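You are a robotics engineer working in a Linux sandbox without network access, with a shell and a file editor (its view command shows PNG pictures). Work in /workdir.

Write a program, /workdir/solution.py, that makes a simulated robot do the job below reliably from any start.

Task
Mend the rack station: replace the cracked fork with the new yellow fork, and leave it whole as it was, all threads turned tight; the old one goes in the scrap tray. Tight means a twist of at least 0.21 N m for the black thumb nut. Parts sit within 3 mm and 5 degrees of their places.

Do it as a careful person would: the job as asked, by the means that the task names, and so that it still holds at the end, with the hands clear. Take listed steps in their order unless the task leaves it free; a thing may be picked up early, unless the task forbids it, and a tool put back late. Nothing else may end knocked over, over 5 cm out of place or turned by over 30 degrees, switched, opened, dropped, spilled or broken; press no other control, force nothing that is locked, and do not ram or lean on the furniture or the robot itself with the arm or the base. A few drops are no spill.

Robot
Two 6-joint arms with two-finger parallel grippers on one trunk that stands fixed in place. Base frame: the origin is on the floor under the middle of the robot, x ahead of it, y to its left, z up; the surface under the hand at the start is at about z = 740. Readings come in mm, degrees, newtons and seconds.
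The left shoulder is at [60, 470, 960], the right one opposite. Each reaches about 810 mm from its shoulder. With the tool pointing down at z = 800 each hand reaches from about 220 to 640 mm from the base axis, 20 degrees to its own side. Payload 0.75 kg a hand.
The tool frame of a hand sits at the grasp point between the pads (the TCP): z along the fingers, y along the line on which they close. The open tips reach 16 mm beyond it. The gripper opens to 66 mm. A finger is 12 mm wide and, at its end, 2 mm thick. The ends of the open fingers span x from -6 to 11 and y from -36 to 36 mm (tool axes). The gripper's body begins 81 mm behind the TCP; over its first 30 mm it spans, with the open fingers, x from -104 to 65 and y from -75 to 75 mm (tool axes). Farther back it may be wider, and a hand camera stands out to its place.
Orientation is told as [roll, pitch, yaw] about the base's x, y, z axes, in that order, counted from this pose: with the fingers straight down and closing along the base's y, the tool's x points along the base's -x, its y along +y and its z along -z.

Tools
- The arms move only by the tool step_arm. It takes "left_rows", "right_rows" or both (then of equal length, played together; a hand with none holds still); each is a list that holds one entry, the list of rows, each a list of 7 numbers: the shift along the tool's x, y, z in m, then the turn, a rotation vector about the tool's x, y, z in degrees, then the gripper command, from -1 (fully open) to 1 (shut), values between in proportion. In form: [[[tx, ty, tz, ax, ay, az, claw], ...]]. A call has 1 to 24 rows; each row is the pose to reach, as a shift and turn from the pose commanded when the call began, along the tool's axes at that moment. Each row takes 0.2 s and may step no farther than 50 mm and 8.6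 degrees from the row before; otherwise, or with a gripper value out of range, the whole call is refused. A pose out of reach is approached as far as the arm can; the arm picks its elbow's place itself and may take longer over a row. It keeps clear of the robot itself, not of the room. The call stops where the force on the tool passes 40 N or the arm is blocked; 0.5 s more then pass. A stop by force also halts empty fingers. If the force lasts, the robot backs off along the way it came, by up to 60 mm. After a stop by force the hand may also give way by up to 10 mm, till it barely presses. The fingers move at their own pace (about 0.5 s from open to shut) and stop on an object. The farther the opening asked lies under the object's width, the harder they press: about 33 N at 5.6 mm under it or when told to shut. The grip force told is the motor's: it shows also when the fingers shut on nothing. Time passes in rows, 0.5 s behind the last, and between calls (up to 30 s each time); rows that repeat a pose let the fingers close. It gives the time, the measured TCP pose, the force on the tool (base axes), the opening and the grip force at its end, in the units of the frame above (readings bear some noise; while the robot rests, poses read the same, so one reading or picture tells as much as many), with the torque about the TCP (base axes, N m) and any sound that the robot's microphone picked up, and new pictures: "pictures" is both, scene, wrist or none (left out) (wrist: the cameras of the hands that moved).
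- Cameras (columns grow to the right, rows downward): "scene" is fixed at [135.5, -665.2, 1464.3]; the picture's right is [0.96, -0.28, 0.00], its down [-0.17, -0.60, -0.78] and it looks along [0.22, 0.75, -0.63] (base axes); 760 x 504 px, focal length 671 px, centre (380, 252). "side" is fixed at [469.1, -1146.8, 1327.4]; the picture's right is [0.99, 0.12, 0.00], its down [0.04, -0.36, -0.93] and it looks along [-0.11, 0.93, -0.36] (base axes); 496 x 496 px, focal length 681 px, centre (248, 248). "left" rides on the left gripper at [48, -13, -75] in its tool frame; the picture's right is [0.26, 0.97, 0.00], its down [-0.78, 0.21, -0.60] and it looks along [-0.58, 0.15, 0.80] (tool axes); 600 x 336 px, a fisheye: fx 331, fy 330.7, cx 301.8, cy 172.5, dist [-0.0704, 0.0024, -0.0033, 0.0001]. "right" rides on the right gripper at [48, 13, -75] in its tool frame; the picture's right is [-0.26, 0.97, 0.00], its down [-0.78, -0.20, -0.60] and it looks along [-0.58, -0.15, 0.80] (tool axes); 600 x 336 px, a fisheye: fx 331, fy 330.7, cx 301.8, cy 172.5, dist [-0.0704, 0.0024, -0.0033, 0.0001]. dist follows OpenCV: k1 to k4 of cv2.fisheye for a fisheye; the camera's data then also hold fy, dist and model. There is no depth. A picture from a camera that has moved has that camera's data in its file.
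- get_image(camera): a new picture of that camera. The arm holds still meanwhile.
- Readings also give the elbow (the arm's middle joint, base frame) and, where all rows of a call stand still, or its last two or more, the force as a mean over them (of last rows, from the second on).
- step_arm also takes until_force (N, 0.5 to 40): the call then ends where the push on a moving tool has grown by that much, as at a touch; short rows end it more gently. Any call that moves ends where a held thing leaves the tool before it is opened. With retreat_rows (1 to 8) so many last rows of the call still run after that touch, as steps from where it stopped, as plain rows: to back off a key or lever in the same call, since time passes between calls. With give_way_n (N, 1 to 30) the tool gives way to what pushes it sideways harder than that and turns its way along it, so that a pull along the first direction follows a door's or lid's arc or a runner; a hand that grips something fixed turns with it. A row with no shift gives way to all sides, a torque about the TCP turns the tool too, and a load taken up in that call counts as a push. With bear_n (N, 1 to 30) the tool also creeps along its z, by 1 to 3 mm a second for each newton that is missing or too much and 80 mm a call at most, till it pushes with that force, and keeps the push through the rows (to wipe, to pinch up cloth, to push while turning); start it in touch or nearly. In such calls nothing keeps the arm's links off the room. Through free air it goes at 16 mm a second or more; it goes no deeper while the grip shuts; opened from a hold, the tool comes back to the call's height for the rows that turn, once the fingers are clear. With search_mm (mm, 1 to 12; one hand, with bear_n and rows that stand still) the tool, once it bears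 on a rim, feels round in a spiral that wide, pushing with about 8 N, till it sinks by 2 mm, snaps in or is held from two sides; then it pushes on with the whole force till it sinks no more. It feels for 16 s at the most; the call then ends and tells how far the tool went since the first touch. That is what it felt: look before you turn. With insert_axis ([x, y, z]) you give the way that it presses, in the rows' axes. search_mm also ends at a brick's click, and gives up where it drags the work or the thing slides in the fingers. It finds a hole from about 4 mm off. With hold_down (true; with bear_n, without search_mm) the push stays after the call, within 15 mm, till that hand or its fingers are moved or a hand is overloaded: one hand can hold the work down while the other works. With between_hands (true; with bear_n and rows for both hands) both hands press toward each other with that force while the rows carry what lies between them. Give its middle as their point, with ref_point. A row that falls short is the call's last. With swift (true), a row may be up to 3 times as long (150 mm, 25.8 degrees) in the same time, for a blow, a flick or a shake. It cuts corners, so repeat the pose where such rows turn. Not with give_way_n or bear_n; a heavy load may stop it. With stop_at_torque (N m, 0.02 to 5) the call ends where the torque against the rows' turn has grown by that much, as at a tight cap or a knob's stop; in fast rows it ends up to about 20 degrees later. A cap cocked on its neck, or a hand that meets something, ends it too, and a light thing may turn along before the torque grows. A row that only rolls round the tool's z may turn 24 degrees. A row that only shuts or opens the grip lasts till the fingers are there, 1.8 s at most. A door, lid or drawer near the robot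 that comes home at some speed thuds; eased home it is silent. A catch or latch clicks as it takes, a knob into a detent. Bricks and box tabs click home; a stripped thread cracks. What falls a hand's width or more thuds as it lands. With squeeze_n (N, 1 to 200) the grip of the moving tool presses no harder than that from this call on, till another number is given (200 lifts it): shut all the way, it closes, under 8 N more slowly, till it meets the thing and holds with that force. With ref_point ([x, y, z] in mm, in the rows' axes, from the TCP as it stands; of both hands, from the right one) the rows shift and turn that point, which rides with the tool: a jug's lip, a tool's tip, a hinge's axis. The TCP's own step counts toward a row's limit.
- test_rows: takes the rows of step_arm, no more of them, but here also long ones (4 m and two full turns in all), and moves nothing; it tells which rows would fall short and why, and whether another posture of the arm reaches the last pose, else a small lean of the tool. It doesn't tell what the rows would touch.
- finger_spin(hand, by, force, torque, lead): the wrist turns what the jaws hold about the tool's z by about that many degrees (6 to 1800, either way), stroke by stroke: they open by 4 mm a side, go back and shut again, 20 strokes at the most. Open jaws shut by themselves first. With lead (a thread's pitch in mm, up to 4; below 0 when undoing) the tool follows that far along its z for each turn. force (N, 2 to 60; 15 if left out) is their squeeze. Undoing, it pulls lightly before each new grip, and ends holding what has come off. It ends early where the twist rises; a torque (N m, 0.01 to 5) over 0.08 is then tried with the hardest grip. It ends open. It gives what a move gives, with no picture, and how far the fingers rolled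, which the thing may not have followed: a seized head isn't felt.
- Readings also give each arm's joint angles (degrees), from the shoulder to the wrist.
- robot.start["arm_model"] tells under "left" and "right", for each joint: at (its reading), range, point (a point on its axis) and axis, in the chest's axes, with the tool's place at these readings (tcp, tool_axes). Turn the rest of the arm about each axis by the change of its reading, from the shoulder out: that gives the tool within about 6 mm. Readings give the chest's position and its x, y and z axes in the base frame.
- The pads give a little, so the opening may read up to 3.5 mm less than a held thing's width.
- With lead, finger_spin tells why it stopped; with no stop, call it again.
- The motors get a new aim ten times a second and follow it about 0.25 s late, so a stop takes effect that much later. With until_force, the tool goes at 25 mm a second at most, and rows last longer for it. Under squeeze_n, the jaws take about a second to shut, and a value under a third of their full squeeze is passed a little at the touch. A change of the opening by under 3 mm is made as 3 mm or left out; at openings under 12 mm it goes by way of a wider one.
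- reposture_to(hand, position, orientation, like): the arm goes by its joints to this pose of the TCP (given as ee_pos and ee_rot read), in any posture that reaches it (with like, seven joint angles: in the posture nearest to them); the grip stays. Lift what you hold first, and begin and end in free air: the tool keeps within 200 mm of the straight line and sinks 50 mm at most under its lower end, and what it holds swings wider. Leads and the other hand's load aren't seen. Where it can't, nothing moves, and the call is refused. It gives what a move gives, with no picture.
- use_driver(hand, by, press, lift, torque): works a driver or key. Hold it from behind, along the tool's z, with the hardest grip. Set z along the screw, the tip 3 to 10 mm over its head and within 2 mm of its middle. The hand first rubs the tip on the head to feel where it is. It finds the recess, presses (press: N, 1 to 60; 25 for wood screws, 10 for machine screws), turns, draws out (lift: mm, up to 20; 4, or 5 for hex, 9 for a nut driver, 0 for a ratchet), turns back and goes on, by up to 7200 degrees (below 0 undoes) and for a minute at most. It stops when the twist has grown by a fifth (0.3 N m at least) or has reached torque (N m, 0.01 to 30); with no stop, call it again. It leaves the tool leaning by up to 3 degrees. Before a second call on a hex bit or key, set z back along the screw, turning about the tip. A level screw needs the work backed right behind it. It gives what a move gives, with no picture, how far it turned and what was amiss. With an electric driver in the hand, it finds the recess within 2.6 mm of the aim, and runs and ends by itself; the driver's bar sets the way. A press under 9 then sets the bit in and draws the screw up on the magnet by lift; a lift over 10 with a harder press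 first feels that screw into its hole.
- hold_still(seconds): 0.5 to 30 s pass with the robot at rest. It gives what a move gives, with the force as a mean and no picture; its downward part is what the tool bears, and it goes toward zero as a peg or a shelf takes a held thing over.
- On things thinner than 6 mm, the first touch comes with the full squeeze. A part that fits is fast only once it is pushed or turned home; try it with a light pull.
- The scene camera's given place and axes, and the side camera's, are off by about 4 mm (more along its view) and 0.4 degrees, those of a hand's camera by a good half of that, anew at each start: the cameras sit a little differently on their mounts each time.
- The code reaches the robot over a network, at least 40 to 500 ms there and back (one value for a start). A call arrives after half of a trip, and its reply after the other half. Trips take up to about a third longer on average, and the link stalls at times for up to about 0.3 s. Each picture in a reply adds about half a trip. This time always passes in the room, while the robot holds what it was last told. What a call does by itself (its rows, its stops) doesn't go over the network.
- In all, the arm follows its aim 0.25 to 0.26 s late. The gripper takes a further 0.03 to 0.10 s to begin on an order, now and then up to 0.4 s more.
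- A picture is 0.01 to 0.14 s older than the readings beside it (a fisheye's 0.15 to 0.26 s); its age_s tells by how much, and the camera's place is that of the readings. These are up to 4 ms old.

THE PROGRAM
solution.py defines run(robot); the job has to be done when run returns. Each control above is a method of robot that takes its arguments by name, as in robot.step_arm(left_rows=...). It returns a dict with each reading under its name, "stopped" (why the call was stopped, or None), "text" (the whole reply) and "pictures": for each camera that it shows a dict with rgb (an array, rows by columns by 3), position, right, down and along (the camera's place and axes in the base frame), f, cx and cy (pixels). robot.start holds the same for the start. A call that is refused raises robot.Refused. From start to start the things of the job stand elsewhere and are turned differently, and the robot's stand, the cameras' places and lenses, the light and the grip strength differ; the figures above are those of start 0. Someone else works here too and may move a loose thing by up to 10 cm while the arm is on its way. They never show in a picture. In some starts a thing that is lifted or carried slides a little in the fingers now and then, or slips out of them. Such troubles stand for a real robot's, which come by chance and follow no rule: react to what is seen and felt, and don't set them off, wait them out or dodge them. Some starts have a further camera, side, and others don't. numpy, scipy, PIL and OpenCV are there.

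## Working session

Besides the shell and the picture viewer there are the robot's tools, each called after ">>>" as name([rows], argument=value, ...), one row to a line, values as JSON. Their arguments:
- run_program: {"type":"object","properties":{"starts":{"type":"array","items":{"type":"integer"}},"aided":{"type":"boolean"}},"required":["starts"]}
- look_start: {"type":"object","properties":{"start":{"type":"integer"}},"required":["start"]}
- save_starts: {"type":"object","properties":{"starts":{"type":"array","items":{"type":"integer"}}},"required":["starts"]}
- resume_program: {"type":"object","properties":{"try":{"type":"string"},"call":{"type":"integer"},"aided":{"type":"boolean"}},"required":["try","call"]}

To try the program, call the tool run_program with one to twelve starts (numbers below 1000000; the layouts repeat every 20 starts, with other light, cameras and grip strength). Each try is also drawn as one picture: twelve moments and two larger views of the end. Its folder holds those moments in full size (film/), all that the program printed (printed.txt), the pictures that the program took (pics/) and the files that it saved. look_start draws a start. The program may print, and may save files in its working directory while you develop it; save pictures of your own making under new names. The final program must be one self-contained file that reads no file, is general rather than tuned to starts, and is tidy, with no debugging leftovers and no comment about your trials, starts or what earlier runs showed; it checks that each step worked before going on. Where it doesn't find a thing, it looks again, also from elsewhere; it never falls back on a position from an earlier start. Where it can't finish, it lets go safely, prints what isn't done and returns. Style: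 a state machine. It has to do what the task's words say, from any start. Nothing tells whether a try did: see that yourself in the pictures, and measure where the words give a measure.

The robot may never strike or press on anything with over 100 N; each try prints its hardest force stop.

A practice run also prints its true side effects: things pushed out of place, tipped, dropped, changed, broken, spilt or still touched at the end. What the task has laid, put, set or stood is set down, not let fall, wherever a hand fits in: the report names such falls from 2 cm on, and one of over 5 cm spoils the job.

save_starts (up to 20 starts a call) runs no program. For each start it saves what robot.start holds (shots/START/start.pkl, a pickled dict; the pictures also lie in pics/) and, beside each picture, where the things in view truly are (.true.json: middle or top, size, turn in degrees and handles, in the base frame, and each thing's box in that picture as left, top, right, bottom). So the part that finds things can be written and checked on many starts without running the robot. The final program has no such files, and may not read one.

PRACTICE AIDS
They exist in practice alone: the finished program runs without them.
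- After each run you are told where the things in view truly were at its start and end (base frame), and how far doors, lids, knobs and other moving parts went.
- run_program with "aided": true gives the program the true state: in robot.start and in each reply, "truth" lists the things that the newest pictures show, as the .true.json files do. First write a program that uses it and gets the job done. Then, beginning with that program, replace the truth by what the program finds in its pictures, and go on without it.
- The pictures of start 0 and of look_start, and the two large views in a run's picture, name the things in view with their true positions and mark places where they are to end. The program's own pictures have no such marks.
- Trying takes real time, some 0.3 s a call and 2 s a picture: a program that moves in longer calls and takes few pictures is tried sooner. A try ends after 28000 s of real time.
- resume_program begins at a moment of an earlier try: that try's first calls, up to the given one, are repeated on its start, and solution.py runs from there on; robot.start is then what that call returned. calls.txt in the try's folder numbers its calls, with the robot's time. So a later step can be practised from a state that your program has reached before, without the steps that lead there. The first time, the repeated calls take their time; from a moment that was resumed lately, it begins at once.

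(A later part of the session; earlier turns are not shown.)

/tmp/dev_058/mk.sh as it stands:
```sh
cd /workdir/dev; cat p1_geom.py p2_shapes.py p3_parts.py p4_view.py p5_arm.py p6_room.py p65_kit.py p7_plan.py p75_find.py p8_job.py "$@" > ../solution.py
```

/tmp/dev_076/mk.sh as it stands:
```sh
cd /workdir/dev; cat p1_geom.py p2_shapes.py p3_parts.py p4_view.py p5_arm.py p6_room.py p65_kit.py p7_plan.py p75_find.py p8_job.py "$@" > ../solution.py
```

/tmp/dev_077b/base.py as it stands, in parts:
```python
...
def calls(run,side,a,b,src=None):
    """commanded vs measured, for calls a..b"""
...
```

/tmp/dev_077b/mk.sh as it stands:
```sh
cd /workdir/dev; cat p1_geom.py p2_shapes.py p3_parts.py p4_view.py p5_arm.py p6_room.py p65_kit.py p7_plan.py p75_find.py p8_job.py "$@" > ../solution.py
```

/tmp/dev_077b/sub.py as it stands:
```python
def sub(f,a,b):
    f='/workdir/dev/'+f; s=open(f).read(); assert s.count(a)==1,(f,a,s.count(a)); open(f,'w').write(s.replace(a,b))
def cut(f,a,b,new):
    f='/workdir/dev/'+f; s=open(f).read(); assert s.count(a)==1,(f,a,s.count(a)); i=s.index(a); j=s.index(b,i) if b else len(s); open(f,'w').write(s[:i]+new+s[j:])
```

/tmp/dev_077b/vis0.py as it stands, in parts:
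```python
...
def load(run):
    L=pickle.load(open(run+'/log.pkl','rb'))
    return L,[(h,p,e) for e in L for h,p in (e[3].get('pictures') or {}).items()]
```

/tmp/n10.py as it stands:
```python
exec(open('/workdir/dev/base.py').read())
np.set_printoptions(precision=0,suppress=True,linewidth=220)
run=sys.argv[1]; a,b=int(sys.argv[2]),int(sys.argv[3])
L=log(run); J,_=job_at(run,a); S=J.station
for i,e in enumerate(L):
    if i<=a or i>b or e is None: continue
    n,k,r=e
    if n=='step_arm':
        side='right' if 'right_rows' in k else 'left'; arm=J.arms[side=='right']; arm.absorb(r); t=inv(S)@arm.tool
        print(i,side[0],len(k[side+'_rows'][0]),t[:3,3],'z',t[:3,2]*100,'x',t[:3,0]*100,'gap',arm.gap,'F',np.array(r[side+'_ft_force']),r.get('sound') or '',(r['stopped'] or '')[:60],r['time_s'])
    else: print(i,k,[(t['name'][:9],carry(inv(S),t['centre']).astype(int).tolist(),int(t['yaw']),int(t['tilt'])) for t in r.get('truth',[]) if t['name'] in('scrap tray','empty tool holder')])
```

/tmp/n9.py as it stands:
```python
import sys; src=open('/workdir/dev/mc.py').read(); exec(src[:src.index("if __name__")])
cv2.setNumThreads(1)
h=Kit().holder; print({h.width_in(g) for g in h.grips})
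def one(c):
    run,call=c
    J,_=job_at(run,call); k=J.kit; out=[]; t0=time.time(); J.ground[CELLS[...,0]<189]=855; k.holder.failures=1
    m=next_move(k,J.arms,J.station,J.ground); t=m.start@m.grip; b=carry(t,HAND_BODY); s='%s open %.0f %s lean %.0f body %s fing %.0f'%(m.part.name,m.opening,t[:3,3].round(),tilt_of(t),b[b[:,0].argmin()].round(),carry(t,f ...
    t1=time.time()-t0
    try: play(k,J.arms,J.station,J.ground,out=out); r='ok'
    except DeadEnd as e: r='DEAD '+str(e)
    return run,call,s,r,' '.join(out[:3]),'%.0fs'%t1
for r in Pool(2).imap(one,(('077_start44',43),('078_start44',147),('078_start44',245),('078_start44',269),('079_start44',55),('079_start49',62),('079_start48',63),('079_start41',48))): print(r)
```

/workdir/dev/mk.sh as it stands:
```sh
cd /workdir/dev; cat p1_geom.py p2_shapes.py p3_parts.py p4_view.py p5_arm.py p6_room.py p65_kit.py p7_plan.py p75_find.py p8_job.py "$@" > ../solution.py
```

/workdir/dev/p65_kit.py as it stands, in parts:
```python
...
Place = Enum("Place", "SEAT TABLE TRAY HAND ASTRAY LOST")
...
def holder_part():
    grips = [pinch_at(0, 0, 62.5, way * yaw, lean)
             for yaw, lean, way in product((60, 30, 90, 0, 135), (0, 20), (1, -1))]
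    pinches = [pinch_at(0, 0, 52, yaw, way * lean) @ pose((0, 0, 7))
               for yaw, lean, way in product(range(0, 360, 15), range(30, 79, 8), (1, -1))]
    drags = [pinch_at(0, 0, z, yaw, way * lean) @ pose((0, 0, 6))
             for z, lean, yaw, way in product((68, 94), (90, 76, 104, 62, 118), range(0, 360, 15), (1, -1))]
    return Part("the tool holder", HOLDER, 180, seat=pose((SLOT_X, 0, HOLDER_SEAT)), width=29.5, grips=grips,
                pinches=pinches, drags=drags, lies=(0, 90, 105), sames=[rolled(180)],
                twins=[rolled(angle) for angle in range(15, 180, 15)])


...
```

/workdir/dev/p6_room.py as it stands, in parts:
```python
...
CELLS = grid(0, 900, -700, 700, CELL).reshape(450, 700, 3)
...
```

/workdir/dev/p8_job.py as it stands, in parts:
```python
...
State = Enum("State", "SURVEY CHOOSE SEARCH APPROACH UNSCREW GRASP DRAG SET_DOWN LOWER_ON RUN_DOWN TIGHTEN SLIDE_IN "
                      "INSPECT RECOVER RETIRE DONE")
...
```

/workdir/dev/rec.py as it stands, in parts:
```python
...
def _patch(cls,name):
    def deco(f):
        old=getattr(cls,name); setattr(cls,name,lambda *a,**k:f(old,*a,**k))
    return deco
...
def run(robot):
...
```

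```bash
cd /workdir && cat dev/rec.py
```

```text
# ---- development wrapper ----
import pickle as _pk, traceback as _tb, sys as _sys, io as _io, os as _os, glob as _glob, time as _time
np.set_printoptions(precision=1,suppress=True,linewidth=200)
_out=open('out.txt','w')
def tilt_of(a): return float(np.degrees(np.arccos(np.clip(abs(a[2, 2]), 0, 1))))
class _Rec:
    def __init__(s,r,start,n0=0): s.__dict__.update(r=r,start=start,log=[('start',{},start)],n0=n0,last=r.start,seen={})
    @property
    def n(s): return s.n0+len(s.log)-1
    def __getattr__(s,n):
        a=getattr(s.r,n)
        if n=='Refused': return a
        def f(**k):
            res=a(**k); s.log.append((n,k,res)); s.__dict__['last']={**s.last,**res}
            if res.get('stopped') and 'torque grew' not in res['stopped'] or res.get('sound'): say('  !',str(res.get('stopped'))[:90],res.get('sound') or '')
            if 'out of reach' in res.get('text',''): say('  ! out of reach')
            return res
        return f
def say(*a): print(REC.n,*[('%.2f'%x if isinstance(x,(float,np.floating)) else x) for x in a],file=_out,flush=True)
def _nm(J,shape): return {BASE:'base',NUT:'nut',BAR:'bar',OLD_FORK:'old',NEW_FORK:'new',HOLDER:'holder',TRAY:'tray'}.get(shape,'fingers')
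_TN={'old':'cracked fork','new':'yellow fork','bar':'clamp bar','nut':'black thumb nut','holder':'empty tool holder','tray':'scrap tray'}
def _truth(J,part,at):
    T=REC.last.get('truth') or []; S0=getattr(J,'S0',None)
    c=[t for t in T if t['name']==_TN[_nm(J,part.shape)]]
    if not c or S0 is None: return ''
    mid=carry(S0@inv(J.station)@at,part.shape.middle); t=min(c,key=lambda t:np.linalg.norm(t['centre']-mid))
    return 'true-belief %s yaw %.0f tilt %.0f/%.0f'%(np.round(t['centre']-mid).astype(int),wrap(t['yaw']+90-yaw_of(S0@inv(J.station)@at),180) if part.period else 0,t['tilt'],tilt_of(at))
def _odd(J):
    r=[]
    for t in REC.last.get('truth',[]):
        c=[p for p in J.kit.all if _TN[_nm(J,p.shape)]==t['name'] and p.at is not None and p.place is not Place.LOST]
        if t['name'] in _TN.values() and not any(np.linalg.norm(carry(J.S0@inv(J.station)@p.at,p.shape.middle)-t['centre'])<5 and t['tilt']<5 for p in c):
            r.append('%s %s yaw %d tilt %d'%(t['name'],carry(inv(J.S0),t['centre']).astype(int),t['yaw'],t['tilt']))
    return r
def _patch(cls,name):
    def deco(f):
        old=getattr(cls,name); setattr(cls,name,lambda *a,**k:f(old,*a,**k))
    return deco
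@_patch(Arm,'sight')
def _(old,arm,view,group,at,*a,**k):
    t0=arm.tool; r=old(arm,view,group,at,*a,**k); nm=_nm(JOB,group[0][0]); d=between(t0,arm.tool)
    if nm=='base':
        if r[1].count>20 and (r[1].score<.42 or np.abs(d).max()>2 and STATE not in('SURVEY','APPROACH')) or VERB: say('  see',arm.side[0],r[1].score,r[1].count,d)
    elif nm=='nut' and STATE in LOUD and a and a[0][2,2]>4: say('  gauge',r[1].score,r[1].count,'h',float(JOB.nut_height()),'saw',None if r[0] is None else float(r[0][2,3]-836))
    elif r[0] is None or r[1].score<.52 or np.abs(between(at,r[0])).max()>2.5 or VERB: say('  '+nm,r[1].score,r[1].count,None if r[0] is None else between(at,r[0])[[0,1,5]],d if np.abs(d).max()>1 else '')
    return r
@_patch(Job,'watch_load')
def _(old,J,arm,view,load):
    h=J.held; old(J,arm,view,load); d=between(h,J.held); back=inv(arm.tool@arm.mount); at=inv(arm.mount)@J.held
    e=Edges(view,load.group,at,[(s,back@p) for s,p in J.things()]); sc=e.score(at)
    if VERB or sc<.45 or np.abs(d).max()>2.5: say('  held',sc,len(e.points),d,_truth(J,load,arm.tool@J.held))
@_patch(Job,'pick_out')
def _(old,J,view,camera,group,*a,**k):
    r=old(J,view,camera,group,*a,**k); (VERB or STATE!='SURVEY' or STATE in LOUD) and say('  pick',_nm(J,group[0][0]),r[1],None if r[0] is None else (r[0][:2,3],round(yaw_of(r[0])))); return r
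def _rel(J):
    m=J.move; arm=m.arm
    if m.part.place is Place.HAND: return 'part',between(pose(),inv(m.target)@arm.tool@J.held)
    return 'tool',between(pose(),inv(m.part.at@m.grip)@arm.tool)[:3]
@_patch(Job,'go')
def _(old,J,arm,target,**k):
    try: old(J,arm,target,**k)
    finally:
        if (VERB or STATE in LOUD) and J.move and k.get('pace',30)<3: say('  go' if k.get('free') is False else '  fly',_rel(J)[1],'lag %.1f'%between(arm.tool,target)[2])
@_patch(Arm,'settle')
def _(old,arm,target,*a,**k):
    n=REC.n; r=old(arm,target,*a,**k)
    if VERB or REC.n-n>5: say('  settle',REC.n-n,between(arm.tool,target))
    return r
@_patch(Arm,'roll')
def _(old,arm,angle,*a,**k):
    t=arm.twist; r=old(arm,angle,*a,**k)
    if arm.gap<35 and (VERB or STATE in LOUD): say('  roll %.0f got %.1f'%(angle,arm.twist-t),'T',float(arm.resistance),'e5 %.1f'%yaw_of(inv(arm.read)@arm.aim),'z',float((inv(JOB.station)@arm.tool)[2,3]),'gap',arm.gap)
    return r
@_patch(Job,'is_missing')
def _(old,J,part,sights,least=.5):
    sights=list(sights)
    fits=[locate(v,part.group,inv(c)@part.at,turned_doubt(PLACE_DOUBT,inv(c)),seen_from(c,J.things(part))) for v,c in sights]
    sc=[f.score for f in fits if f.count>=25]; r=old(J,part,sights,least)
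    if sc and (max(sc)<least+.12 or STATE in LOUD): say('  shows',part.name,['%.2f/%d'%(f.score,f.count) for f in fits],'MISSING' if r else '')
    return r
def _tip(at): return round(float(np.degrees(np.arccos(np.clip(at[2,2],-1,1)))))
@_patch(Finder,'hint')
def _(old,F,sights,*a):
    t0=_time.process_time(); r=old(F,sights,*a); say('  hint',len(sights),None if r is None else (carry(inv(F.station),F.part.middle(r)).astype(int),_tip(r)),'%.0fs'%(_time.process_time()-t0)); return r
@_patch(Finder,'identify')
def _(old,F,hint,sights):
    t0=_time.process_time(); r=old(F,hint,sights); say('  ident',len(sights),float(r[0]),carry(inv(F.station),F.part.middle(r[1])).astype(int),'tip',_tip(r[1]),_truth(JOB,F.part,r[1]),'%.0fs'%(_time.process_time()-t0)); return r
@_patch(Finder,'note')
def _(old,F,at):
    old(F,at); say('  FOUND',F.part.name,F.part.place.name)
def _objects(J): return dict([('robot',J.robot),('job',J),('kit',J.kit)]+[(a.side,a) for a in J.arms]+[(p.name,p) for p in J.kit.all])
_SKIP=('robot','chain','shape','grips','cloud','arms','kit','all','seat','width','opening','lead_','rest','period','tint','top','name','pinches','drags','lies','lays','sames','twins')
def _snap(J,state):
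    objs=_objects(J); ids={id(o):k for k,o in objs.items()}
    data={k:{a:(('MOVE',vars(v)) if isinstance(v,Move) else ('PLACE',v.name) if isinstance(v,Place) else v) for a,v in vars(o).items() if a not in _SKIP and not (a=='lead' and isinstance(o,Part))} for k,o in objs.items() if k not in('robot','kit')}
    class P(_pk.Pickler):
        def persistent_id(s,o): return ids.get(id(o)) or ('@'+o.name if isinstance(o,Place) else None)
    b=_io.BytesIO(); P(b).dump(data); SNAPS[REC.n]=(state.name,b.getvalue())
def _restore(J,blob):
    objs=_objects(J)
    class U(_pk.Unpickler):
        def persistent_load(s,k): return Place[k[1:]] if k[0]=='@' else objs[k]
    for k,d in U(_io.BytesIO(blob)).load().items():
        for a,v in d.items(): setattr(objs[k],a,Move(**{k:x for k,x in v[1].items() if k!='lay'}) if isinstance(v,tuple) and v and isinstance(v[0],str) and v[0]=='MOVE' else Place[v[1]] if isinstance(v,tuple) and v and isinstance(v[0],str) and v[0]=='PLACE' else v)
def _state(st):
    @_patch(Job,st.name.lower())
    def _(old,J):
        global STATE
        STATE=st.name; _snap(J,st); m=J.move; t0=_time.process_time()
        if st.name=='APPROACH':
            gi=[i for i,q in enumerate(m.part.grips) if np.allclose(q,m.grip)] if m.lie is None else 'lay %d leans %.0f %.0f'%(_tip(m.lie),tilt_of(m.start@m.grip),tilt_of(m.target@m.grip))
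            say('==',m.part.name,m.arm.side,'grip',gi,'~%.0f'%tilt_of(m.grip),'%.0f'%m.arm.chain.stretch(J.station@m.part.seat@m.grip),m.part.place.name,'->',m.goal.name,(inv(J.station)@m.target)[:2,3],'t=%d'%REC.last['time_s'])
        elif st.name not in('CHOOSE','GRASP','SET_DOWN','UNSCREW','SURVEY'): say(st.name)
        try: r=old(J)
        except Exception as e: say('  SETBACK',repr(e)[:200]); raise
        finally:
            if st.name=='SEARCH' and hasattr(J,'S0'): say('  truth',_odd(J))
        if st.name=='SURVEY':
            tr={t['name']:t for t in REC.start.get('truth',[])}
            if 'clamp bar' in tr: J.S0=upright(*tr['clamp bar']['centre'][:2],740)
            cv2.imwrite('ground.png',np.clip(Relief(J.ground,J.things()).heights[0]-740,0,127).astype(np.uint8)[::-1,::-1]*2)
        if st.name in('LOWER_ON','SLIDE_IN') and _truth(J,m.part,m.part.at): say('  placed',between(m.target,m.part.at),_truth(J,m.part,m.part.at))
        if _time.process_time()-t0>25: say('  cpu',_time.process_time()-t0)
        return r
for _s in State:
    if _s.name!='DONE': _state(_s)
SNAPS={}; STATE=''; EXP=None; FIX=lambda J:None
exec(open('/workdir/dev/opts.py').read())
def run(robot):
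    global REC,JOB
    try:
        if RESUME:
            old=_pk.load(open(_glob.glob('/workdir/runs/%s*/snaps.pkl'%RESUME[0])[0],'rb')); name,blob=old['snaps'][RESUME[1]]
            SNAPS.update({k:v for k,v in old['snaps'].items() if k<RESUME[1]})
            REC=_Rec(robot,old['start'],RESUME[1]); JOB=Job(REC); _restore(JOB,blob); FIX(JOB); EXP(JOB) if EXP else JOB.run(State[name])
        else:
            REC=_Rec(robot,robot.start); JOB=Job(REC); EXP(JOB) if EXP else JOB.run()
        say('END t=%d setbacks %d'%(REC.last['time_s'],JOB.setbacks),[p.name for p,g in JOB.kit.undone()] or '')
    except Exception: say(_tb.format_exc()); print(_tb.format_exc()[-900:])
    finally:
        _pk.dump(dict(start=REC.start,snaps=SNAPS),open('snaps.pkl','wb')); _pk.dump([None]*REC.n0+REC.log,open('log.pkl','wb'))
```

```bash
cd /workdir && python - <<'E'
exec(open('dev/sub.py').read())
sub('rec.py','''    global REC,JOB
    try:
''','''    global REC,JOB,RESUME
    try:
        if isinstance(RESUME,list):
            RESUME=min(RESUME,key=lambda c:np.abs(np.array(_pk.load(open(_glob.glob('/workdir/runs/%s*/log.pkl'%c[0])[0],'rb'))[c[1]][2].get('right_ee_pos',9e9))-robot.start.get('right_ee_pos',0)).sum())
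''')
E
cat > dev/opts.py <<'E'
RESUME=[('079_start44',55),('079_start49',62),('079_start48',63),('079_start41',48),('077_start44',43)]; VERB=False; LOUD=['']
def EXP(J):
    J.ground[CELLS[...,0]<189]=855; J.setbacks=0
    @_patch(Job,'approach')
    def _(old,J):
        h=J.kit.holder
        if h.place is Place.TABLE and J.move.part is not h: return State.RETIRE
        return old(J)
    J.run(State.CHOOSE)
E
sh dev/mk.sh rec.py; python - <<'E'
import pickle,glob
for r,c in [('079_start44',55),('079_start49',62),('079_start48',63),('079_start41',48),('077_start44',43)]:
    d=glob.glob('/workdir/runs/%s*'%r)[0]; L=pickle.load(open(d+'/log.pkl','rb')); S=pickle.load(open(d+'/snaps.pkl','rb'))
    print(d,L[c][0],L[c][2].get('right_ee_pos'),S['snaps'][c][0], len(open(d+'/calls.txt').readlines()))
E
```

```text
/workdir/runs/079_start44 get_image None APPROACH 742
/workdir/runs/079_start49 get_image None APPROACH 618
/workdir/runs/079_start48 get_image None APPROACH 188
/workdir/runs/079_start41 get_image None APPROACH 153
/workdir/runs/077_start44 get_image None APPROACH 1024
```

```bash
cd /workdir && python - <<'E'
exec(open('dev/sub.py').read())
cut('rec.py','''            RESUME=min(RESUME''','''        if RESUME:
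            old''','''            key=lambda r:np.array(r['right_ee_pos'] if 'right_ee_pos' in r and not r.get('pictures') else list(r['pictures'].values())[0]['position'])
            RESUME=min(RESUME,key=lambda c:np.abs(key(_pk.load(open(_glob.glob('/workdir/runs/%s*/log.pkl'%c[0])[0],'rb'))[c[1]][2])-key(robot.start)).sum()); print(RESUME)
''')
E
sh dev/mk.sh rec.py
```

```text
(no output)
```

>>> resume_program(try="079_start44", call=55, aided=true)

```text
start 44: the program ran to its end; ended at 562 s after 122 calls; force stops 0; side effects: none; picture: runs/080_start44/film.png
truly, at the start (base frame, mm): yellow fork middle [355.0, 196.0, 747.0], turned 100.0 degrees; clamp bar middle [405.0, -10.0, 830.0], turned -90.0 degrees; empty tool holder middle [345.0, -10.0, 831.0], turned -90.0 degrees; black thumb nut middle [405.0, 38.0, 845.0], turned -90.0 degrees; black thumb nut middle [405.0, -58.0, 845.0], turned -90.0 degrees; cracked fork middle [375.0, -10.0, 817.0], turned -90.0 degrees; fork scrap top [390.0, -210.0, 744.0], turned -90.0 degrees; scrap tray middle [390.0, -210.0, 752.0], turned -90.0 degrees; rack station leaflet middle [587.0, -10.0, 873.0], turned -90.0 degrees; flange disc middle [305.0, -380.0, 744.0], turned -90.0 degrees; long sanding strip middle [410.0, -380.0, 763.0], turned 0.0 degrees
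truly, at the end (base frame, mm): yellow fork middle [355.0, 196.0, 747.0], turned 100.0 degrees; clamp bar middle [405.0, -10.0, 830.0], turned -90.0 degrees; empty tool holder middle [258.0, -112.0, 802.0], turned 134.0 degrees; black thumb nut middle [405.0, 38.0, 845.0], turned -90.0 degrees; black thumb nut middle [405.0, -58.0, 845.0], turned -90.0 degrees; cracked fork middle [375.0, -10.0, 817.0], turned -90.0 degrees; fork scrap top [390.0, -210.0, 744.0], turned -90.0 degrees; flange disc middle [305.0, -380.0, 744.0], turned -90.0 degrees; long sanding strip middle [410.0, -380.0, 763.0], turned 0.0 degrees; flange disc middle [305.0, -470.0, 744.0], turned -90.0 degrees; long sanding strip middle [410.0, -418.0, 763.0], turned 0.0 degrees; long sanding strip middle [410.0, -456.0, 763.0], turned 0.0 degrees; scrap tray middle [390.0, -210.0, 752.0], turned -90.0 degrees; slotted hub middle [295.0, -560.0, 758.0], turned -90.0 degrees; long sanding strip middle [410.0, -494.0, 763.0], turned 0.0 degrees; long strip rack middle [410.0, -475.0, 747.0], turned -90.0 degrees
('079_start44', 55)
not done: the cracked fork is not in the scrap tray
not done: the yellow fork is not on its seat
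not done: the tool holder is not on its seat
```

```bash
cd /workdir && cat runs/080_start44/out.txt
```

```text
55 == the tool holder right grip [] ~90 748 ASTRAY -> ASTRAY [-135.6    0.5] t=169
68 DRAG
81 SEARCH
92   hint 1 (array([-133,  -64,   23]), 90) 23s
101   ident 3 0.69 [-132  -64   22] tip 90 true-belief [1 0 0] yaw 83 tilt 90/90 24s
101   FOUND the tool holder ASTRAY
101   truth ['empty tool holder [-132  -65   23] yaw 1 tilt 90', 'scrap tray [ -15 -200   12] yaw -90 tilt 0']
101   cpu 52.54
101 == the tool holder right grip lay 0 leans 29 62 ~62 717 ASTRAY -> TABLE [-150.3 -104.5] t=314
109   holder 0.44 242 [ 1.  -0.7 -1.3] 
155 SEARCH
166   hint 1 (array([-148, -102,   62]), 0) 23s
171   see l 0.73 707 [ 0.9 -3.1 -0.6  0.2  0.4  0. ]
175   ident 3 0.68 [-148 -102   62] tip 0 true-belief [ 1  1 -1] yaw 0 tilt 0/0 28s
175   FOUND the tool holder TABLE
175   truth ['scrap tray [ -15 -200   12] yaw -90 tilt 0']
175   cpu 55.92
175 RETIRE
177 END t=562 setbacks 2 ['the cracked fork', 'the yellow fork', 'the tool holder']
```

>>> resume_program(try="079_start49", call=62, aided=true)

```text
start 49: the program ran to its end; ended at 630 s after 142 calls; force stops 0; side effects: none; picture: runs/081_start49/film.png
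truly, at the start (base frame, mm): yellow fork middle [360.0, 143.0, 747.0], turned -91.0 degrees; clamp bar middle [405.0, -10.0, 830.0], turned -90.0 degrees; empty tool holder middle [345.0, -10.0, 831.0], turned -90.0 degrees; black thumb nut middle [405.0, 38.0, 845.0], turned -90.0 degrees; black thumb nut middle [405.0, -58.0, 845.0], turned -90.0 degrees; cracked fork middle [375.0, -10.0, 817.0], turned -90.0 degrees; fork scrap top [390.0, -210.0, 744.0], turned -90.0 degrees; scrap tray middle [390.0, -210.0, 752.0], turned -90.0 degrees; rack station leaflet middle [587.0, -10.0, 873.0], turned -90.0 degrees; long sanding strip middle [410.0, -380.0, 763.0], turned 0.0 degrees; flange disc middle [305.0, -380.0, 744.0], turned -90.0 degrees; long sanding strip middle [410.0, -418.0, 763.0], turned 0.0 degrees; long sanding strip middle [410.0, -456.0, 763.0], turned 0.0 degrees; flange disc middle [305.0, -470.0, 744.0], turned -90.0 degrees
truly, at the end (base frame, mm): yellow fork middle [360.0, 143.0, 747.0], turned -91.0 degrees; clamp bar middle [405.0, -10.0, 830.0], turned -90.0 degrees; empty tool holder middle [244.0, -159.0, 802.0], turned -160.0 degrees; black thumb nut middle [405.0, 38.0, 845.0], turned -90.0 degrees; black thumb nut middle [405.0, -58.0, 845.0], turned -90.0 degrees; cracked fork middle [375.0, -10.0, 817.0], turned -90.0 degrees; fork scrap top [390.0, -213.0, 744.0], turned -88.0 degrees; flange disc middle [305.0, -380.0, 744.0], turned -90.0 degrees; flange disc middle [305.0, -470.0, 744.0], turned -90.0 degrees; long sanding strip middle [410.0, -380.0, 763.0], turned 0.0 degrees; long sanding strip middle [410.0, -418.0, 763.0], turned 0.0 degrees; long sanding strip middle [410.0, -456.0, 763.0], turned 0.0 degrees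; scrap tray middle [390.0, -213.0, 752.0], turned -88.0 degrees; slotted hub middle [295.0, -560.0, 758.0], turned -90.0 degrees; long sanding strip middle [410.0, -494.0, 763.0], turned 0.0 degrees; long strip rack middle [410.0, -475.0, 747.0], turned -90.0 degrees
('079_start49', 62)
not done: the cracked fork is not in the scrap tray
not done: the yellow fork is not on its seat
not done: the tool holder is not on its seat
```

>>> resume_program(try="079_start48", call=63, aided=true)

```text
start 48: the program ran to its end; ended at 929 s after 263 calls; force stops 1, the hardest at 40 N; side effects: none; picture: runs/082_start48/film.png
truly, at the start (base frame, mm): yellow fork middle [399.0, 42.0, 747.0], turned -124.0 degrees; clamp bar middle [405.0, -110.0, 830.0], turned -90.0 degrees; empty tool holder middle [345.0, -110.0, 831.0], turned -90.0 degrees; black thumb nut middle [405.0, -62.0, 845.0], turned -90.0 degrees; black thumb nut middle [405.0, -158.0, 845.0], turned -90.0 degrees; cracked fork middle [375.0, -110.0, 817.0], turned -90.0 degrees; fork scrap top [390.0, -310.0, 744.0], turned -90.0 degrees; scrap tray middle [390.0, -310.0, 752.0], turned -90.0 degrees; long sanding strip middle [410.0, -480.0, 763.0], turned 0.0 degrees; flange disc middle [305.0, -480.0, 744.0], turned -90.0 degrees; rack station leaflet middle [587.0, -110.0, 873.0], turned -90.0 degrees; long sanding strip middle [410.0, -518.0, 763.0], turned 0.0 degrees; long sanding strip middle [410.0, -556.0, 763.0], turned 0.0 degrees; flange disc middle [305.0, -570.0, 744.0], turned -90.0 degrees
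truly, at the end (base frame, mm): yellow fork middle [399.0, 42.0, 747.0], turned -124.0 degrees; clamp bar middle [405.0, -110.0, 830.0], turned -90.0 degrees; empty tool holder middle [255.0, -366.0, 802.0], turned -156.0 degrees; black thumb nut middle [405.0, -62.0, 845.0], turned -90.0 degrees; black thumb nut middle [405.0, -158.0, 845.0], turned -90.0 degrees; cracked fork middle [375.0, -110.0, 817.0], turned -90.0 degrees; fork scrap top [392.0, -310.0, 744.0], turned -90.0 degrees; scrap tray middle [392.0, -310.0, 752.0], turned -90.0 degrees; flange disc middle [305.0, -480.0, 744.0], turned -90.0 degrees; long sanding strip middle [410.0, -480.0, 763.0], turned 0.0 degrees; long sanding strip middle [410.0, -518.0, 763.0], turned 0.0 degrees; flange disc middle [305.0, -570.0, 744.0], turned -90.0 degrees; long sanding strip middle [410.0, -556.0, 763.0], turned 0.0 degrees; long strip rack middle [410.0, -575.0, 747.0], turned -90.0 degrees; long sanding strip middle [410.0, -594.0, 763.0], turned 0.0 degrees; slotted hub middle [295.0, -660.0, 758.0], turned -90.0 degrees
('079_start48', 63)
approach: the fingers don't get around the tool holder
approach: the fingers don't get around the tool holder
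approach: the fingers don't get around the tool holder
approach: the fingers don't get around the tool holder
approach: the fingers don't get around the tool holder
approach: the fingers don't get around the tool holder
set_down: the tool holder has left the hand
not done: the cracked fork is not in the scrap tray
not done: the yellow fork is not on its seat
not done: the tool holder is not on its seat
```

>>> resume_program(try="077_start44", call=43, aided=true)

```text
start 44: the program ran to its end; ended at 1685 s after 585 calls; force stops 0; side effects: none; picture: runs/083_start44/film.png
truly, at the start (base frame, mm): yellow fork middle [355.0, 196.0, 747.0], turned 100.0 degrees; clamp bar middle [405.0, -10.0, 830.0], turned -90.0 degrees; empty tool holder middle [345.0, -10.0, 831.0], turned -90.0 degrees; black thumb nut middle [405.0, 38.0, 845.0], turned -90.0 degrees; black thumb nut middle [405.0, -58.0, 845.0], turned -90.0 degrees; cracked fork middle [375.0, -10.0, 817.0], turned -90.0 degrees; fork scrap top [390.0, -210.0, 744.0], turned -90.0 degrees; scrap tray middle [390.0, -210.0, 752.0], turned -90.0 degrees; rack station leaflet middle [587.0, -10.0, 873.0], turned -90.0 degrees; flange disc middle [305.0, -380.0, 744.0], turned -90.0 degrees; long sanding strip middle [410.0, -380.0, 763.0], turned 0.0 degrees
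truly, at the end (base frame, mm): yellow fork middle [375.0, -10.0, 817.0], turned -90.0 degrees; clamp bar middle [405.0, -10.0, 830.0], turned -90.0 degrees; empty tool holder middle [209.0, -103.0, 761.0], turned -20.0 degrees; black thumb nut middle [405.0, 38.0, 845.0], turned -78.0 degrees; black thumb nut middle [405.0, -58.0, 845.0], turned -35.0 degrees; cracked fork middle [383.0, -208.0, 751.0], turned -90.0 degrees; fork scrap top [390.0, -210.0, 744.0], turned -90.0 degrees; flange disc middle [305.0, -380.0, 744.0], turned -90.0 degrees; long sanding strip middle [410.0, -380.0, 763.0], turned 0.0 degrees; flange disc middle [305.0, -470.0, 744.0], turned -90.0 degrees; long sanding strip middle [410.0, -418.0, 763.0], turned 0.0 degrees; long sanding strip middle [410.0, -456.0, 763.0], turned 0.0 degrees; scrap tray middle [390.0, -210.0, 752.0], turned -90.0 degrees; long sanding strip middle [410.0, -494.0, 763.0], turned 0.0 degrees; slotted hub middle [295.0, -560.0, 758.0], turned -90.0 degrees; long strip rack middle [410.0, -475.0, 747.0], turned -90.0 degrees
('077_start44', 43)
approach: the tool holder is not where it was
recover: the right arm was stopped
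approach: the yellow fork is not where it was
choose: no hand can move the tool holder
choose: no hand can move the tool holder
choose: no hand can move the tool holder
not done: the tool holder is not on its seat
```

```bash
cd /workdir; cat runs/082_start48/out.txt | head -70; echo; head -40 runs/083_start44/out.txt; tail -12 runs/083_start44/out.txt
```

```text
63 == the tool holder right grip [] ~62 602 ASTRAY -> ASTRAY [-143.8 -248.4] t=185
74   ! stopped in row 3 (right hand): the held thing left the tool; the commanded pose is now the 
74   SETBACK Setback("the fingers don't get around the tool holder")
74 RECOVER
76 == the tool holder right grip [] ~62 658 ASTRAY -> ASTRAY [-143.6 -341.8] t=211
88   holder 0.41 84 None 
90   holder 0.60 195 [-0.7  2.9  2.1] 
92   holder 0.48 229 [ 1.3 -0.6 -0.5] 
93   ! stopped in row 3 (right hand): the held thing left the tool; the commanded pose is now the 
93   SETBACK Setback("the fingers don't get around the tool holder")
93 RECOVER
95 == the tool holder right grip [] ~62 658 ASTRAY -> ASTRAY [-141.  -399.5] t=247
100   holder 0.43 81 None 
105   ! stopped in row 3 (right hand): the held thing left the tool; the commanded pose is now the 
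105   SETBACK Setback("the fingers don't get around the tool holder")
105 RECOVER
107 == the tool holder right grip [] ~62 633 ASTRAY -> ASTRAY [ -99.3 -395.7] t=263
120   ! stopped in row 4 (right hand): the held thing left the tool; the commanded pose is now the 
120   SETBACK Setback("the fingers don't get around the tool holder")
120 RECOVER
122 == the tool holder right grip [] ~62 602 ASTRAY -> ASTRAY [-139.1 -274.8] t=288
135   ! stopped in row 3 (right hand): the held thing left the tool; the commanded pose is now the 
135   SETBACK Setback("the fingers don't get around the tool holder")
135 RECOVER
137 == the tool holder right grip [] ~62 602 ASTRAY -> ASTRAY [-156.9 -348.4] t=316
140   holder 0.66 87 [1.4 0.7 3.9] 
145   ! stopped in row 3 (right hand): the held thing left the tool; the commanded pose is now the 
145   SETBACK Setback("the fingers don't get around the tool holder")
145 RECOVER
147 == the tool holder right grip [] ~62 565 ASTRAY -> ASTRAY [-158.9 -213. ] t=330
155   holder 0.57 219 [-0.3  1.8 -0.2] 
159   ! stopped in row 1 (right hand): the force on the tool passed its limit at 40 N (the reading 
160   holder 0.58 212 [3.9 2.  0.3] [-1.4 -0.7  0.1 -0.2 -0.  -0. ]
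160 DRAG
173 SEARCH
182   hint 1 (array([-154, -276,   21]), 90) 33s
191   ident 3 0.72 [-153 -275   20] tip 90 true-belief [1 2 0] yaw -0 tilt 90/90 33s
191   FOUND the tool holder ASTRAY
191   truth ['empty tool holder [-153 -274   21] yaw -175 tilt 90']
191   cpu 69.48
191 == the tool holder right grip lay 0 leans 31 62 ~62 560 ASTRAY -> TABLE [-149.4 -240.3] t=451
199   holder 0.47 288 [ 0.8  0.5 -0.5] 
203   holder 0.46 299 [ 1.1  0.2 -0.4] 
206   ! stopped in row 4 (right hand): the held thing left the tool; the commanded pose is now the 
206   SETBACK Setback('the tool holder has left the hand')
206 RECOVER
208 SEARCH
217   hint 1 (array([-166, -278,   24]), 89) 32s
226   ident 3 0.68 [-166 -278   23] tip 90 true-belief [1 1 0] yaw -59 tilt 90/90 32s
226   FOUND the tool holder ASTRAY
226   truth ['empty tool holder [-165 -277   23] yaw -177 tilt 90']
226   cpu 68.16
226 == the tool holder right grip [] ~90 395 ASTRAY -> ASTRAY [-171.  -190.7] t=589
235 DRAG
248 SEARCH
257   hint 1 (array([-147, -250,   24]), 90) 26s
267   ident 3 0.70 [-147 -250   23] tip 90 true-belief [1 1 0] yaw -57 tilt 90/90 33s
267   FOUND the tool holder ASTRAY
267   truth ['empty tool holder [-146 -249   23] yaw -157 tilt 90']
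267   cpu 62.45
267 == the tool holder right grip lay 0 leans 52 38 ~38 431 ASTRAY -> TABLE [-149.4 -255.3] t=725
308 SEARCH
315   hint 1 (array([-151, -258,   63]), 1) 29s
324   ident 3 0.70 [-151 -258   62] tip 0 true-belief [2 2 0] yaw 2 tilt 0/0 40s
324   FOUND the tool holder TABLE
324   truth []
324   cpu 73.52
324 RETIRE
326 END t=929 setbacks 10 ['the cracked fork', 'the yellow fork', 'the tool holder']

43 == the tool holder right grip [] ~76 745 ASTRAY -> ASTRAY [-173.3 -267.3] t=145
51   holder 0.36 280 None 
51   SETBACK Setback('the tool holder is not where it was')
51 RECOVER
53   ! stopped in row 3 (right hand): the held thing left the tool; the commanded pose is now the 
53   SETBACK Setback('the right arm was stopped')
53 RECOVER
55 SEARCH
64   hint 1 None 26s
64   hint 2 (array([-197,  -93,   20]), 89) 16s
68   ident 3 0.59 [-197  -93   20] tip 89 true-belief [1 0 0] yaw -0 tilt 90/89 24s
71   hint 3 None 21s
72   hint 4 None 28s
73   hint 5 None 28s
73   FOUND the tool holder ASTRAY
73   truth ['empty tool holder [-196  -93   21] yaw -20 tilt 90', 'scrap tray [ -15 -200   12] yaw -90 tilt 0']
73   cpu 147.13
73 == the right nut right grip [] ~0 546 SEAT -> TABLE [-90.3 -89.7] t=261
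145 == the left nut left grip [] ~0 557 SEAT -> TABLE [ 30.5 149.9] t=508
217 == the clamp bar right grip [5] ~28 499 SEAT -> TABLE [-74.6 120.2] t=688
257 == the cracked fork right grip [0] ~20 531 SEAT -> TRAY [   5.8 -197.7] t=783
287   tray 1.00 31 [-0.  -3.3 -0.1] 
295 == the yellow fork left grip [0] ~20 544 TABLE -> SEAT [0. 0.] t=866
301   new 0.00 135 None 
303   new 0.05 189 None 
303   SETBACK Setback('the yellow fork is not where it was')
303 RECOVER
305 SEARCH
311   hint 1 (array([ 21, 212,   5]), 1) 13s
318   ident 3 0.80 [ 20 213   6] tip 0 true-belief [ 1 -1  0] yaw 0 tilt 0/0 47s
318   FOUND the yellow fork TABLE
318   truth ['empty tool holder [-196  -93   21] yaw -20 tilt 90', 'scrap tray [ -15 -200   12] yaw -90 tilt 0']
318   cpu 64.12
318 == the yellow fork left grip [2] ~0 575 TABLE -> SEAT [0. 0.] t=947
334 LOWER_ON
357   placed [ 0.1 -0.4  0.   0.  -0.  -0.2] true-belief [0 0 0] yaw 0 tilt 0/0
357 == the clamp bar right grip [5] ~28 499 TABLE -> SEAT [0. 0.] t=1067
372 LOWER_ON
394   placed [ 0.1 -0.1 -0.  -0.  -0.  -0.3] true-belief [0 0 0] yaw 0 tilt 0/0
394 == the left nut left grip [0] ~0 556 TABLE -> SEAT [ 0. 48.] t=1155
563 == the left nut left grip [] ~0 557 SEAT -> SEAT [ 0. 48.] t=1544
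572 TIGHTEN
598 == the right nut right grip [] ~0 546 SEAT -> SEAT [  0. -48.] t=1631
608 TIGHTEN
626   SETBACK DeadEnd('no hand can move the tool holder')
626 RECOVER
626   SETBACK DeadEnd('no hand can move the tool holder')
626 RECOVER
626   SETBACK DeadEnd('no hand can move the tool holder')
626 RECOVER
626 RETIRE
628 END t=1685 setbacks 30 ['the tool holder']
```

```bash
cd /workdir && sed -n 120,306p dev/p5_arm.py; python /tmp/n10.py 082_start48 66 76 2>&1 | tail -15
```

```text
    def wander(self):
        """Lets the local part of the misreading fade with the way travelled."""
        step = between(self.last_seen, self.read)
        kept = np.exp(-(1.0 + np.linalg.norm(step[:3]) + np.linalg.norm(step[3:])) / 150)
        fade = np.r_[np.ones(12), np.full(6, kept)]
        self.bias *= fade
        self.bias_doubt *= np.outer(fade, fade)
        self.bias_doubt[12:, 12:] += (1 - kept ** 2) * spread(*WANDER)
        self.last_seen = self.read.copy()

    def tool_doubt(self):
        mapping = self.bias_map(self.joints)
        return mapping @ self.bias_doubt @ mapping.T

    def learn(self, tool, doubt):
        """Takes in that the tool is at this pose, which leaves this doubt."""
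        mapping = self.bias_map(self.joints)
        before = self.tool_doubt()
        gain = self.bias_doubt @ mapping.T @ np.linalg.inv(before)
        self.bias = self.bias + gain @ (between(self.read, tool) - mapping @ self.bias)
        self.bias_doubt = self.bias_doubt - gain @ (before - doubt) @ gain.T

    # Seeing.

    def look(self):
        view = View(self.robot.get_image(camera=self.side)["pictures"][self.side])
        view.blockers = seen_from(self.mount, fingers(self.gap))
        self.wander()
        return view

    def sight(self, view, group, at, doubt=np.zeros((6, 6)), others=(), least=0.5):
        """Finds a group near the pose at, and learns from that where the tool is. Gives its pose and the fit."""
        tool, own = self.tool, self.tool_doubt()
        back = inv(self.camera)
        turned = np.kron(np.eye(2), back[:3, :3])
        lever = np.eye(6)
        lever[:3, 3:] = np.radians(1) * np.cross(np.eye(3), at[:3, 3] - tool[:3, 3]).T
        moved = -turned @ lever
        prior = moved @ own @ moved.T + turned @ doubt @ turned.T
        fit = locate(view, group, back @ at, prior, seen_from(self.camera, others))
        if fit.score < least:
            return None, fit
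        known = np.linalg.inv(prior)
        at = nudge(at, doubt @ turned.T @ known @ between(back @ at, fit.at))
        gain = own @ moved.T @ known
        self.learn(at @ inv(self.mount @ fit.at), own - gain @ (prior - fit.doubt) @ gain.T)
        return at, fit

    # Moving.

    def within_reach(self, target, lift=0.0):
        """The target, leant about the fingertips as little as lets the arm reach it and a lift above it."""
        high = raised(target, lift)
        spare = WRIST_REACH + self.chain.stretch(high) - self.chain.stretch(self.as_read(high))
        axis = unit(np.cross(target[:3, 3] - self.chain.shoulder, UP))
        for lean in np.arange(0, 45, 0.5):
            leant = nudge(target @ TIPS, np.r_[0, 0, 0, lean * axis]) @ inv(TIPS)
            if self.chain.stretch(raised(leant, lift)) <= spare:
                break
        return leant

    def joints_at(self, read):
        joints = self.chain.solve(read, self.chain.seed(read))
        joints[5] = wrap(joints[5])
        return joints

    def reaches(self, target, lift):
        """Whether the target and a lift above it lie within the arm's length and its joints' ranges."""
        if self.chain.stretch(raised(target, lift)) > WRIST_REACH + 25:
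            return False
        read = self.as_read(raised(target, lift))
        joints = self.joints_at(read)
        low, high = self.chain.limits.T + JOINT_MARGIN * np.array([[1], [-1]])
        return self.chain.stretch(read) <= WRIST_REACH + 1 and bool(np.all((joints > low) & (joints < high)))

    def send(self, aims, **options):
        """Plays commanded poses as rows."""
        rows = []
        for aim in aims:
            step = inv(self.aim) @ aim
            rows.append([*map(float, step[:3, 3] / 1000), *map(float, turn_of(step)), float(self.claw)])
        reply = self.robot.step_arm(**{f"{self.side}_rows": [rows]}, **options)
        self.absorb(reply)
        self.aim = self.read if reply["stopped"] or "out of reach" in reply["text"] else aims[-1]
        return reply

    def play_joints(self, path):
        """Plays commanded joint angles, in as many rows and calls as they need."""
        aims, last = [], self.aim
        for joints in path:
            step = between(last, self.chain.forward(joints)[0])
            count = int(max(np.linalg.norm(step[:3]) / 48, np.linalg.norm(step[3:]) / 8.2)) + 1
            aims += [nudge(last, step * (k + 1) / count) for k in range(count)]
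            last = aims[-1]
        for k in range(0, len(aims), 24):
            reply = self.send(aims[k:k + 24])
            if self.aim is self.read:
                break
        return reply

    def follow(self, way, free=True, fade=1.0):
        """Goes through these joint angles, each joint led by its friction's play; free moves teach the sag."""
        begin, path = self.joints, []
        for before, joints in zip([begin, *way], way):
            self.lead = np.clip(fade * self.lead + (joints - before) / 0.1, -1, 1)
            path.append(joints + self.sag + STRETCH_SAG / np.sin(np.radians(joints[2] / 2)) + self.lead * PLAY)
        reply = self.play_joints(path)
        if free and not reply["stopped"]:
            short = way[-1] - self.joints
            self.sag += 0.5 * short / max(1.0, np.abs(short).max() / 1.5)
        return reply

    def course(self, begin, end, pace):
        """Read poses on the straight way, with the wrist turning the way that its range allows, and staying bent."""
        first, last = self.joints_at(begin), self.joints_at(end)
        twist = self.chain.clockwise * (last[5] - first[5])
        step = between(begin, end @ rolled(-twist))
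        count = int(max(np.linalg.norm(step[:3]) / pace, np.linalg.norm(step[3:] + twist * end[:3, 2]) / 7)) + 1
        shares = [*np.arange(1, count) / count, 1 - 0.4 / count, 1 - 0.1 / count, 1, 1]
        if abs(last[3] - first[3]) > 45:
            return [pose(begin[:3, 3] + share * step[:3], self.chain.forward(first + share * (last - first))[0][:3, :3])
                    for share in shares]
        return [nudge(begin, step * share) @ rolled(twist * share) for share in shares]

    def way_through(self, reads):
        way = [self.joints]
        for read in reads:
            way.append(self.chain.solve(read, way[-1]))
        return way[1:]

    def go(self, target, pace=30.0, free=True, wiggle=0.0):
        """Goes straight to the target by pace a row, the wrist circling by wiggle degrees on the way."""
        way = self.way_through(self.course(self.read, self.as_read(self.within_reach(target)), pace))
        for k in range(len(way) - 3):
            way[k] = way[k] + wiggle * np.array([0, 0, 0, np.cos(1.1 * k), np.sin(1.1 * k), 2 * np.sin(0.7 * k)])
        return self.follow(way, free)

    def settle(self, target, flat, height):
        """Lands on the target anew until it is met within flat and height, which widen try by try. Tells if it is."""
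        goal = self.as_read(target)
        for slack in (1, 1, 1.2, 1.4, 1.7, 2.0, 2.3, 2.6):
            miss = between(self.read, goal) / slack
            if np.linalg.norm(miss[:2]) <= flat and abs(miss[2]) <= height and np.abs(miss[3:]).max() <= flat:
                return True
            if self.follow(self.way_through(raised(goal, rise) for rise in SOFT_LANDING), fade=0.8)["stopped"]:
                break
        return False

    @property
    def twist(self):
        """Where the wrist stands in its range, clockwise from above."""
        return self.chain.clockwise * self.joints[5]

    def roll(self, angle, pace=23.0, rest=0, **options):
        """Turns the wrist alone, clockwise from above for angles above zero, and rests for so many rows."""
        count = int(abs(angle) / pace) + 1
        aims = [self.aim @ rolled(angle * (k + 1) / count) for k in range(count)]
        reply = self.send(aims + aims[-1:] * rest, **options)
        if reply["stopped"]:
            self.follow([self.joints], free=False)
        return reply

    @property
    def resistance(self):
        """The torque against a clockwise turn of the wrist."""
        return -self.torque @ self.read[:3, 2]

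    def fingers_to(self, gap, **options):
        self.claw = 1 - 2 * gap / FULL_GAP
        return self.send([self.aim] * 2, **options)


def hand_at(x, y, z, yaw, lean=0.0):
    """The tool pointing down, its fingers swung by lean away from its camera's side."""
    return upright(x, y, z, yaw) @ tipped(-lean) @ pose(matrix=DOWN)


def pinch_at(x, y, z, yaw, lean=0.0):
    """The same, with the middle of the fingertips at that place."""
    return hand_at(x, y, z, yaw, lean) @ pose((-3.5, 0, -14))


def drawn_up(tool, height):
    """The tool moved upward along the faces of its fingers."""
    return pose(height * unit(UP - tool[2, 1] * tool[:3, 1])) @ tool


67 r 4 [-184. -275.  110.] z [-49.  15. -86.] x [ 85.  27. -44.] gap 65.5 F [1. 1. 1.]   200.2
68 r 2 [-184. -275.  110.] z [-49.  15. -86.] x [ 85.  27. -45.] gap 34.6 F [ 0. -0.  2.]   201.6
69 {'camera': 'right'} [('empty too', [-184, -253, 21], 100, 90), ('scrap tra', [-15, -202, 12], -90, 0)]
70 r 8 [-186. -262.   66.] z [-50.  15. -85.] x [ 85.  27. -45.] gap 34.6 F [-0. -1.  1.]   204.2
71 {'camera': 'right'} [('empty too', [-184, -253, 21], 100, 90), ('scrap tra', [-15, -202, 12], -90, 0)]
72 r 7 [-187. -254.   35.] z [-49.  16. -85.] x [ 85.  27. -44.] gap 36.5 F [ 1. -7. 23.]   207.0
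73 {'camera': 'right'} [('empty too', [-184, -252, 21], 100, 90), ('scrap tra', [-15, -202, 12], -90, 0)]
74 r 15 [-185. -251.   44.] z [-48.  17. -86.] x [ 86.  28. -42.] gap 34.6 F [ 2.  1. -2.]  stopped in row 3 (right hand): the held thing left the tool; 208.7
75 r 2 [-185. -251.   45.] z [-48.  17. -86.] x [ 86.  28. -42.] gap 34.6 F [-1.  0. -0.]   209.7
76 r 8 [-183. -264.   93.] z [-47.  16. -87.] x [ 87.  27. -42.] gap 34.6 F [ 0.  0. -2.]   211.9
```

```bash
cd /workdir && python - <<'E'
exec(open('dev/sub.py').read())
sub('p65_kit.py','product((68, 94), (90','product((72, 94), (90')
E
sh dev/mk.sh; python dev/lint.py; time python /tmp/n9.py; time python dev/mc2.py | tail -22
```

```text
unused survey 2026
unused choose 2050
unused search 2065
unused approach 2099
unused grasp 2136
unused drag 2153
unused unscrew 2193
unused set_down 2208
unused lower_on 2243
unused tighten 2288
unused slide_in 2316
unused inspect 2365
unused recover 2373
unused retire 2393
attrs never read set()
triple blanks []
{29.5}
('077_start44', 43, 'the tool holder open 36 [ 222. -122.  765.] lean 28 body [ 180. -145.  870.] fing 195', 'ok', 'toR(-139,-317) drag[  40. -210.   60.] toR(-150,-284)/0 riR(-90,-89)', '3s')
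('078_start44', 147, 'the tool holder open 30 [ 222. -140.  770.] lean 31 body [ 185. -158.  877.] fing 197', 'ok', 'toR(-150,-75) drag[20. 30. 40.] toR(-150,-104)/0 leL(30,149)', '1s')
('078_start44', 245, 'the tool holder open 34 [ 216. -125.  771.] lean 35 body [ 192. -127.  883.] fing 192', 'ok', 'toR(-143,-285) drag[  40. -180.   60.] toR(-150,-284)/0 leL(30,149)', '2s')
('078_start44', 269, 'the tool holder open 36 [ 225. -189.  768.] lean 30 body [ 185. -205.  875.] fing 198', 'ok', 'toR(-156,-173) drag[20. -0. 40.] toR(-165,-179)/0 leL(30,149)', '0s')
('079_start44', 55, 'the tool holder open 28 [ 269. -195.  771.] lean 11 body [ 207. -163.  863.] fing 236', 'ok', 'toR(-133,-62) drag[ 0. 90.  0.] toR(-150,-104)/0 riR(-119,75)', '1s')
('079_start49', 62, 'the tool holder open 30 [ 278. -183.  772.] lean 15 body [ 204. -230.  847.] fing 234', 'ok', 'toR(-146,-147) drag[-20.   0.  20.] toR(-163,-151)/0 riR(-120,74)', '0s')
('079_start48', 63, 'the tool holder open 34 [ 213. -361.  769.] lean 31 body [ 142. -380.  903.] fing 199', 'ok', 'toR(-144,-310) drag[ 40. -60.  80.] toR(-149,-285)/0 riR(-89,-90)', '1s')
('079_start41', 48, 'the tool holder open 34 [ 253. -121.  769.] lean 15 body [ 191. -135.  865.] fing 214', 'ok', 'toR(-199,-93) drag[-0.  0. 20.] toR(-165,-149)/0 riR(-150,-254)', '0s')
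0 ok S(452,-11) F(-120,108) T(-15,-200) n=10 toL(-74,225) riR(-150,-164) leL(0,149) clR(-120,-89) 7s
1 ok S(460,-14) F(-91,133) T(-15,-199) n=10 toR(-166,-283) riR(-150,-164) leL(15,134) clL(1,209) 8s
2 ok S(452,41) F(-163,-97) T(-15,-199) n=10 toL(-75,239) riR(-149,-210) leL(-45,119) clL(-105,119) 9s
3 ok S(462,-59) F(-96,144) T(-15,-200) n=11 toR(-150,-194) riR(-90,-89) leR(-150,-104) clL(0,179) yeL(-149,60) 12s
4 ok S(406,-3) F(-49,205) T(-15,-199) n=10 toL(-134,135) riR(-90,-89) leL(30,149) clL(-59,105) 8s
5 ok S(446,-57) F(-107,90) T(-15,-199) n=10 toR(-166,-284) riR(-90,-89) leR(-150,-119) clL(1,179) 6s
6 ok S(460,88) F(-37,201) T(-14,-199) n=11 toR(-164,-285) riL(-90,89) leL(29,150) clL(-150,89) 11s
7 ok S(453,-69) F(-57,186) T(-104,-41) n=11 toR(-136,-284) riR(0,-149) leR(-60,-179) clR(-151,-194) yeL(-134,105) 10s
8 ok S(406,-114) F(-6,152) T(-15,-200) n=11 toR(-150,-284) riR(-90,-89) leR(-119,45) clL(0,254) yeL(-104,120) 10s
9 ok S(408,-17) F(-44,152) T(-14,-199) n=10 toR(-165,-284) riR(-90,-89) leL(0,224) clL(-119,210) 8s
10 ok S(451,-54) F(-54,160) T(-15,-199) n=10 toR(-167,-283) riR(-90,-89) leR(-151,-118) clL(-57,240) 8s
11 ok S(402,-64) F(10,184) T(-15,-200) n=10 toL(-133,240) riR(-90,-89) leR(-104,135) clL(-58,240) 11s
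12 ok S(403,88) F(-87,227) T(-15,-200) n=11 toR(-151,-284) riL(-89,90) leL(-29,135) clL(31,179) 17s
13 ok S(412,-12) F(-72,208) T(-14,-199) n=10 toR(-165,-284) riR(-90,-89) leL(15,149) clL(0,239) 6s
14 ok S(495,-119) F(-75,228) T(-15,-200) n=11 toR(-165,-284) riR(-90,-89) leR(-135,-44) clR(-14,135) yeL(-134,75) 9s
15 ok S(456,89) F(-8,183) T(-15,-200) n=11 toR(-164,-285) riL(-90,89) leL(-105,149) clL(-150,59) 11s
16 ok S(447,37) F(-107,187) T(-15,-200) n=10 toL(-181,269) riR(-74,-90) leL(-45,119) clL(0,179) 6s
17 ok S(406,28) F(-93,148) T(-15,-200) n=10 toL(-61,254) riR(-89,-90) leL(0,149) clL(-1,209) 7s
18 ok S(462,-51) F(-111,125) T(-15,-200) n=10 toR(-164,-285) riR(-89,-90) leR(-149,-120) clL(0,149) 8s
19 ok S(460,43) F(-162,2) T(-15,-199) n=10 toL(-75,224) riR(-149,-210) leL(-45,119) clL(-105,119) 8s
real	0m45.923s
user	1m24.799s
sys	0m2.791s

real	1m43.918s
user	3m12.499s
sys	0m2.209s
```

```bash
cd /workdir && sh dev/mk.sh && cp solution.py dev/final_084.py && awk 'length>120' solution.py | wc -l && grep -c "opts\|truth\|open(" solution.py
```

```text
0
0
```

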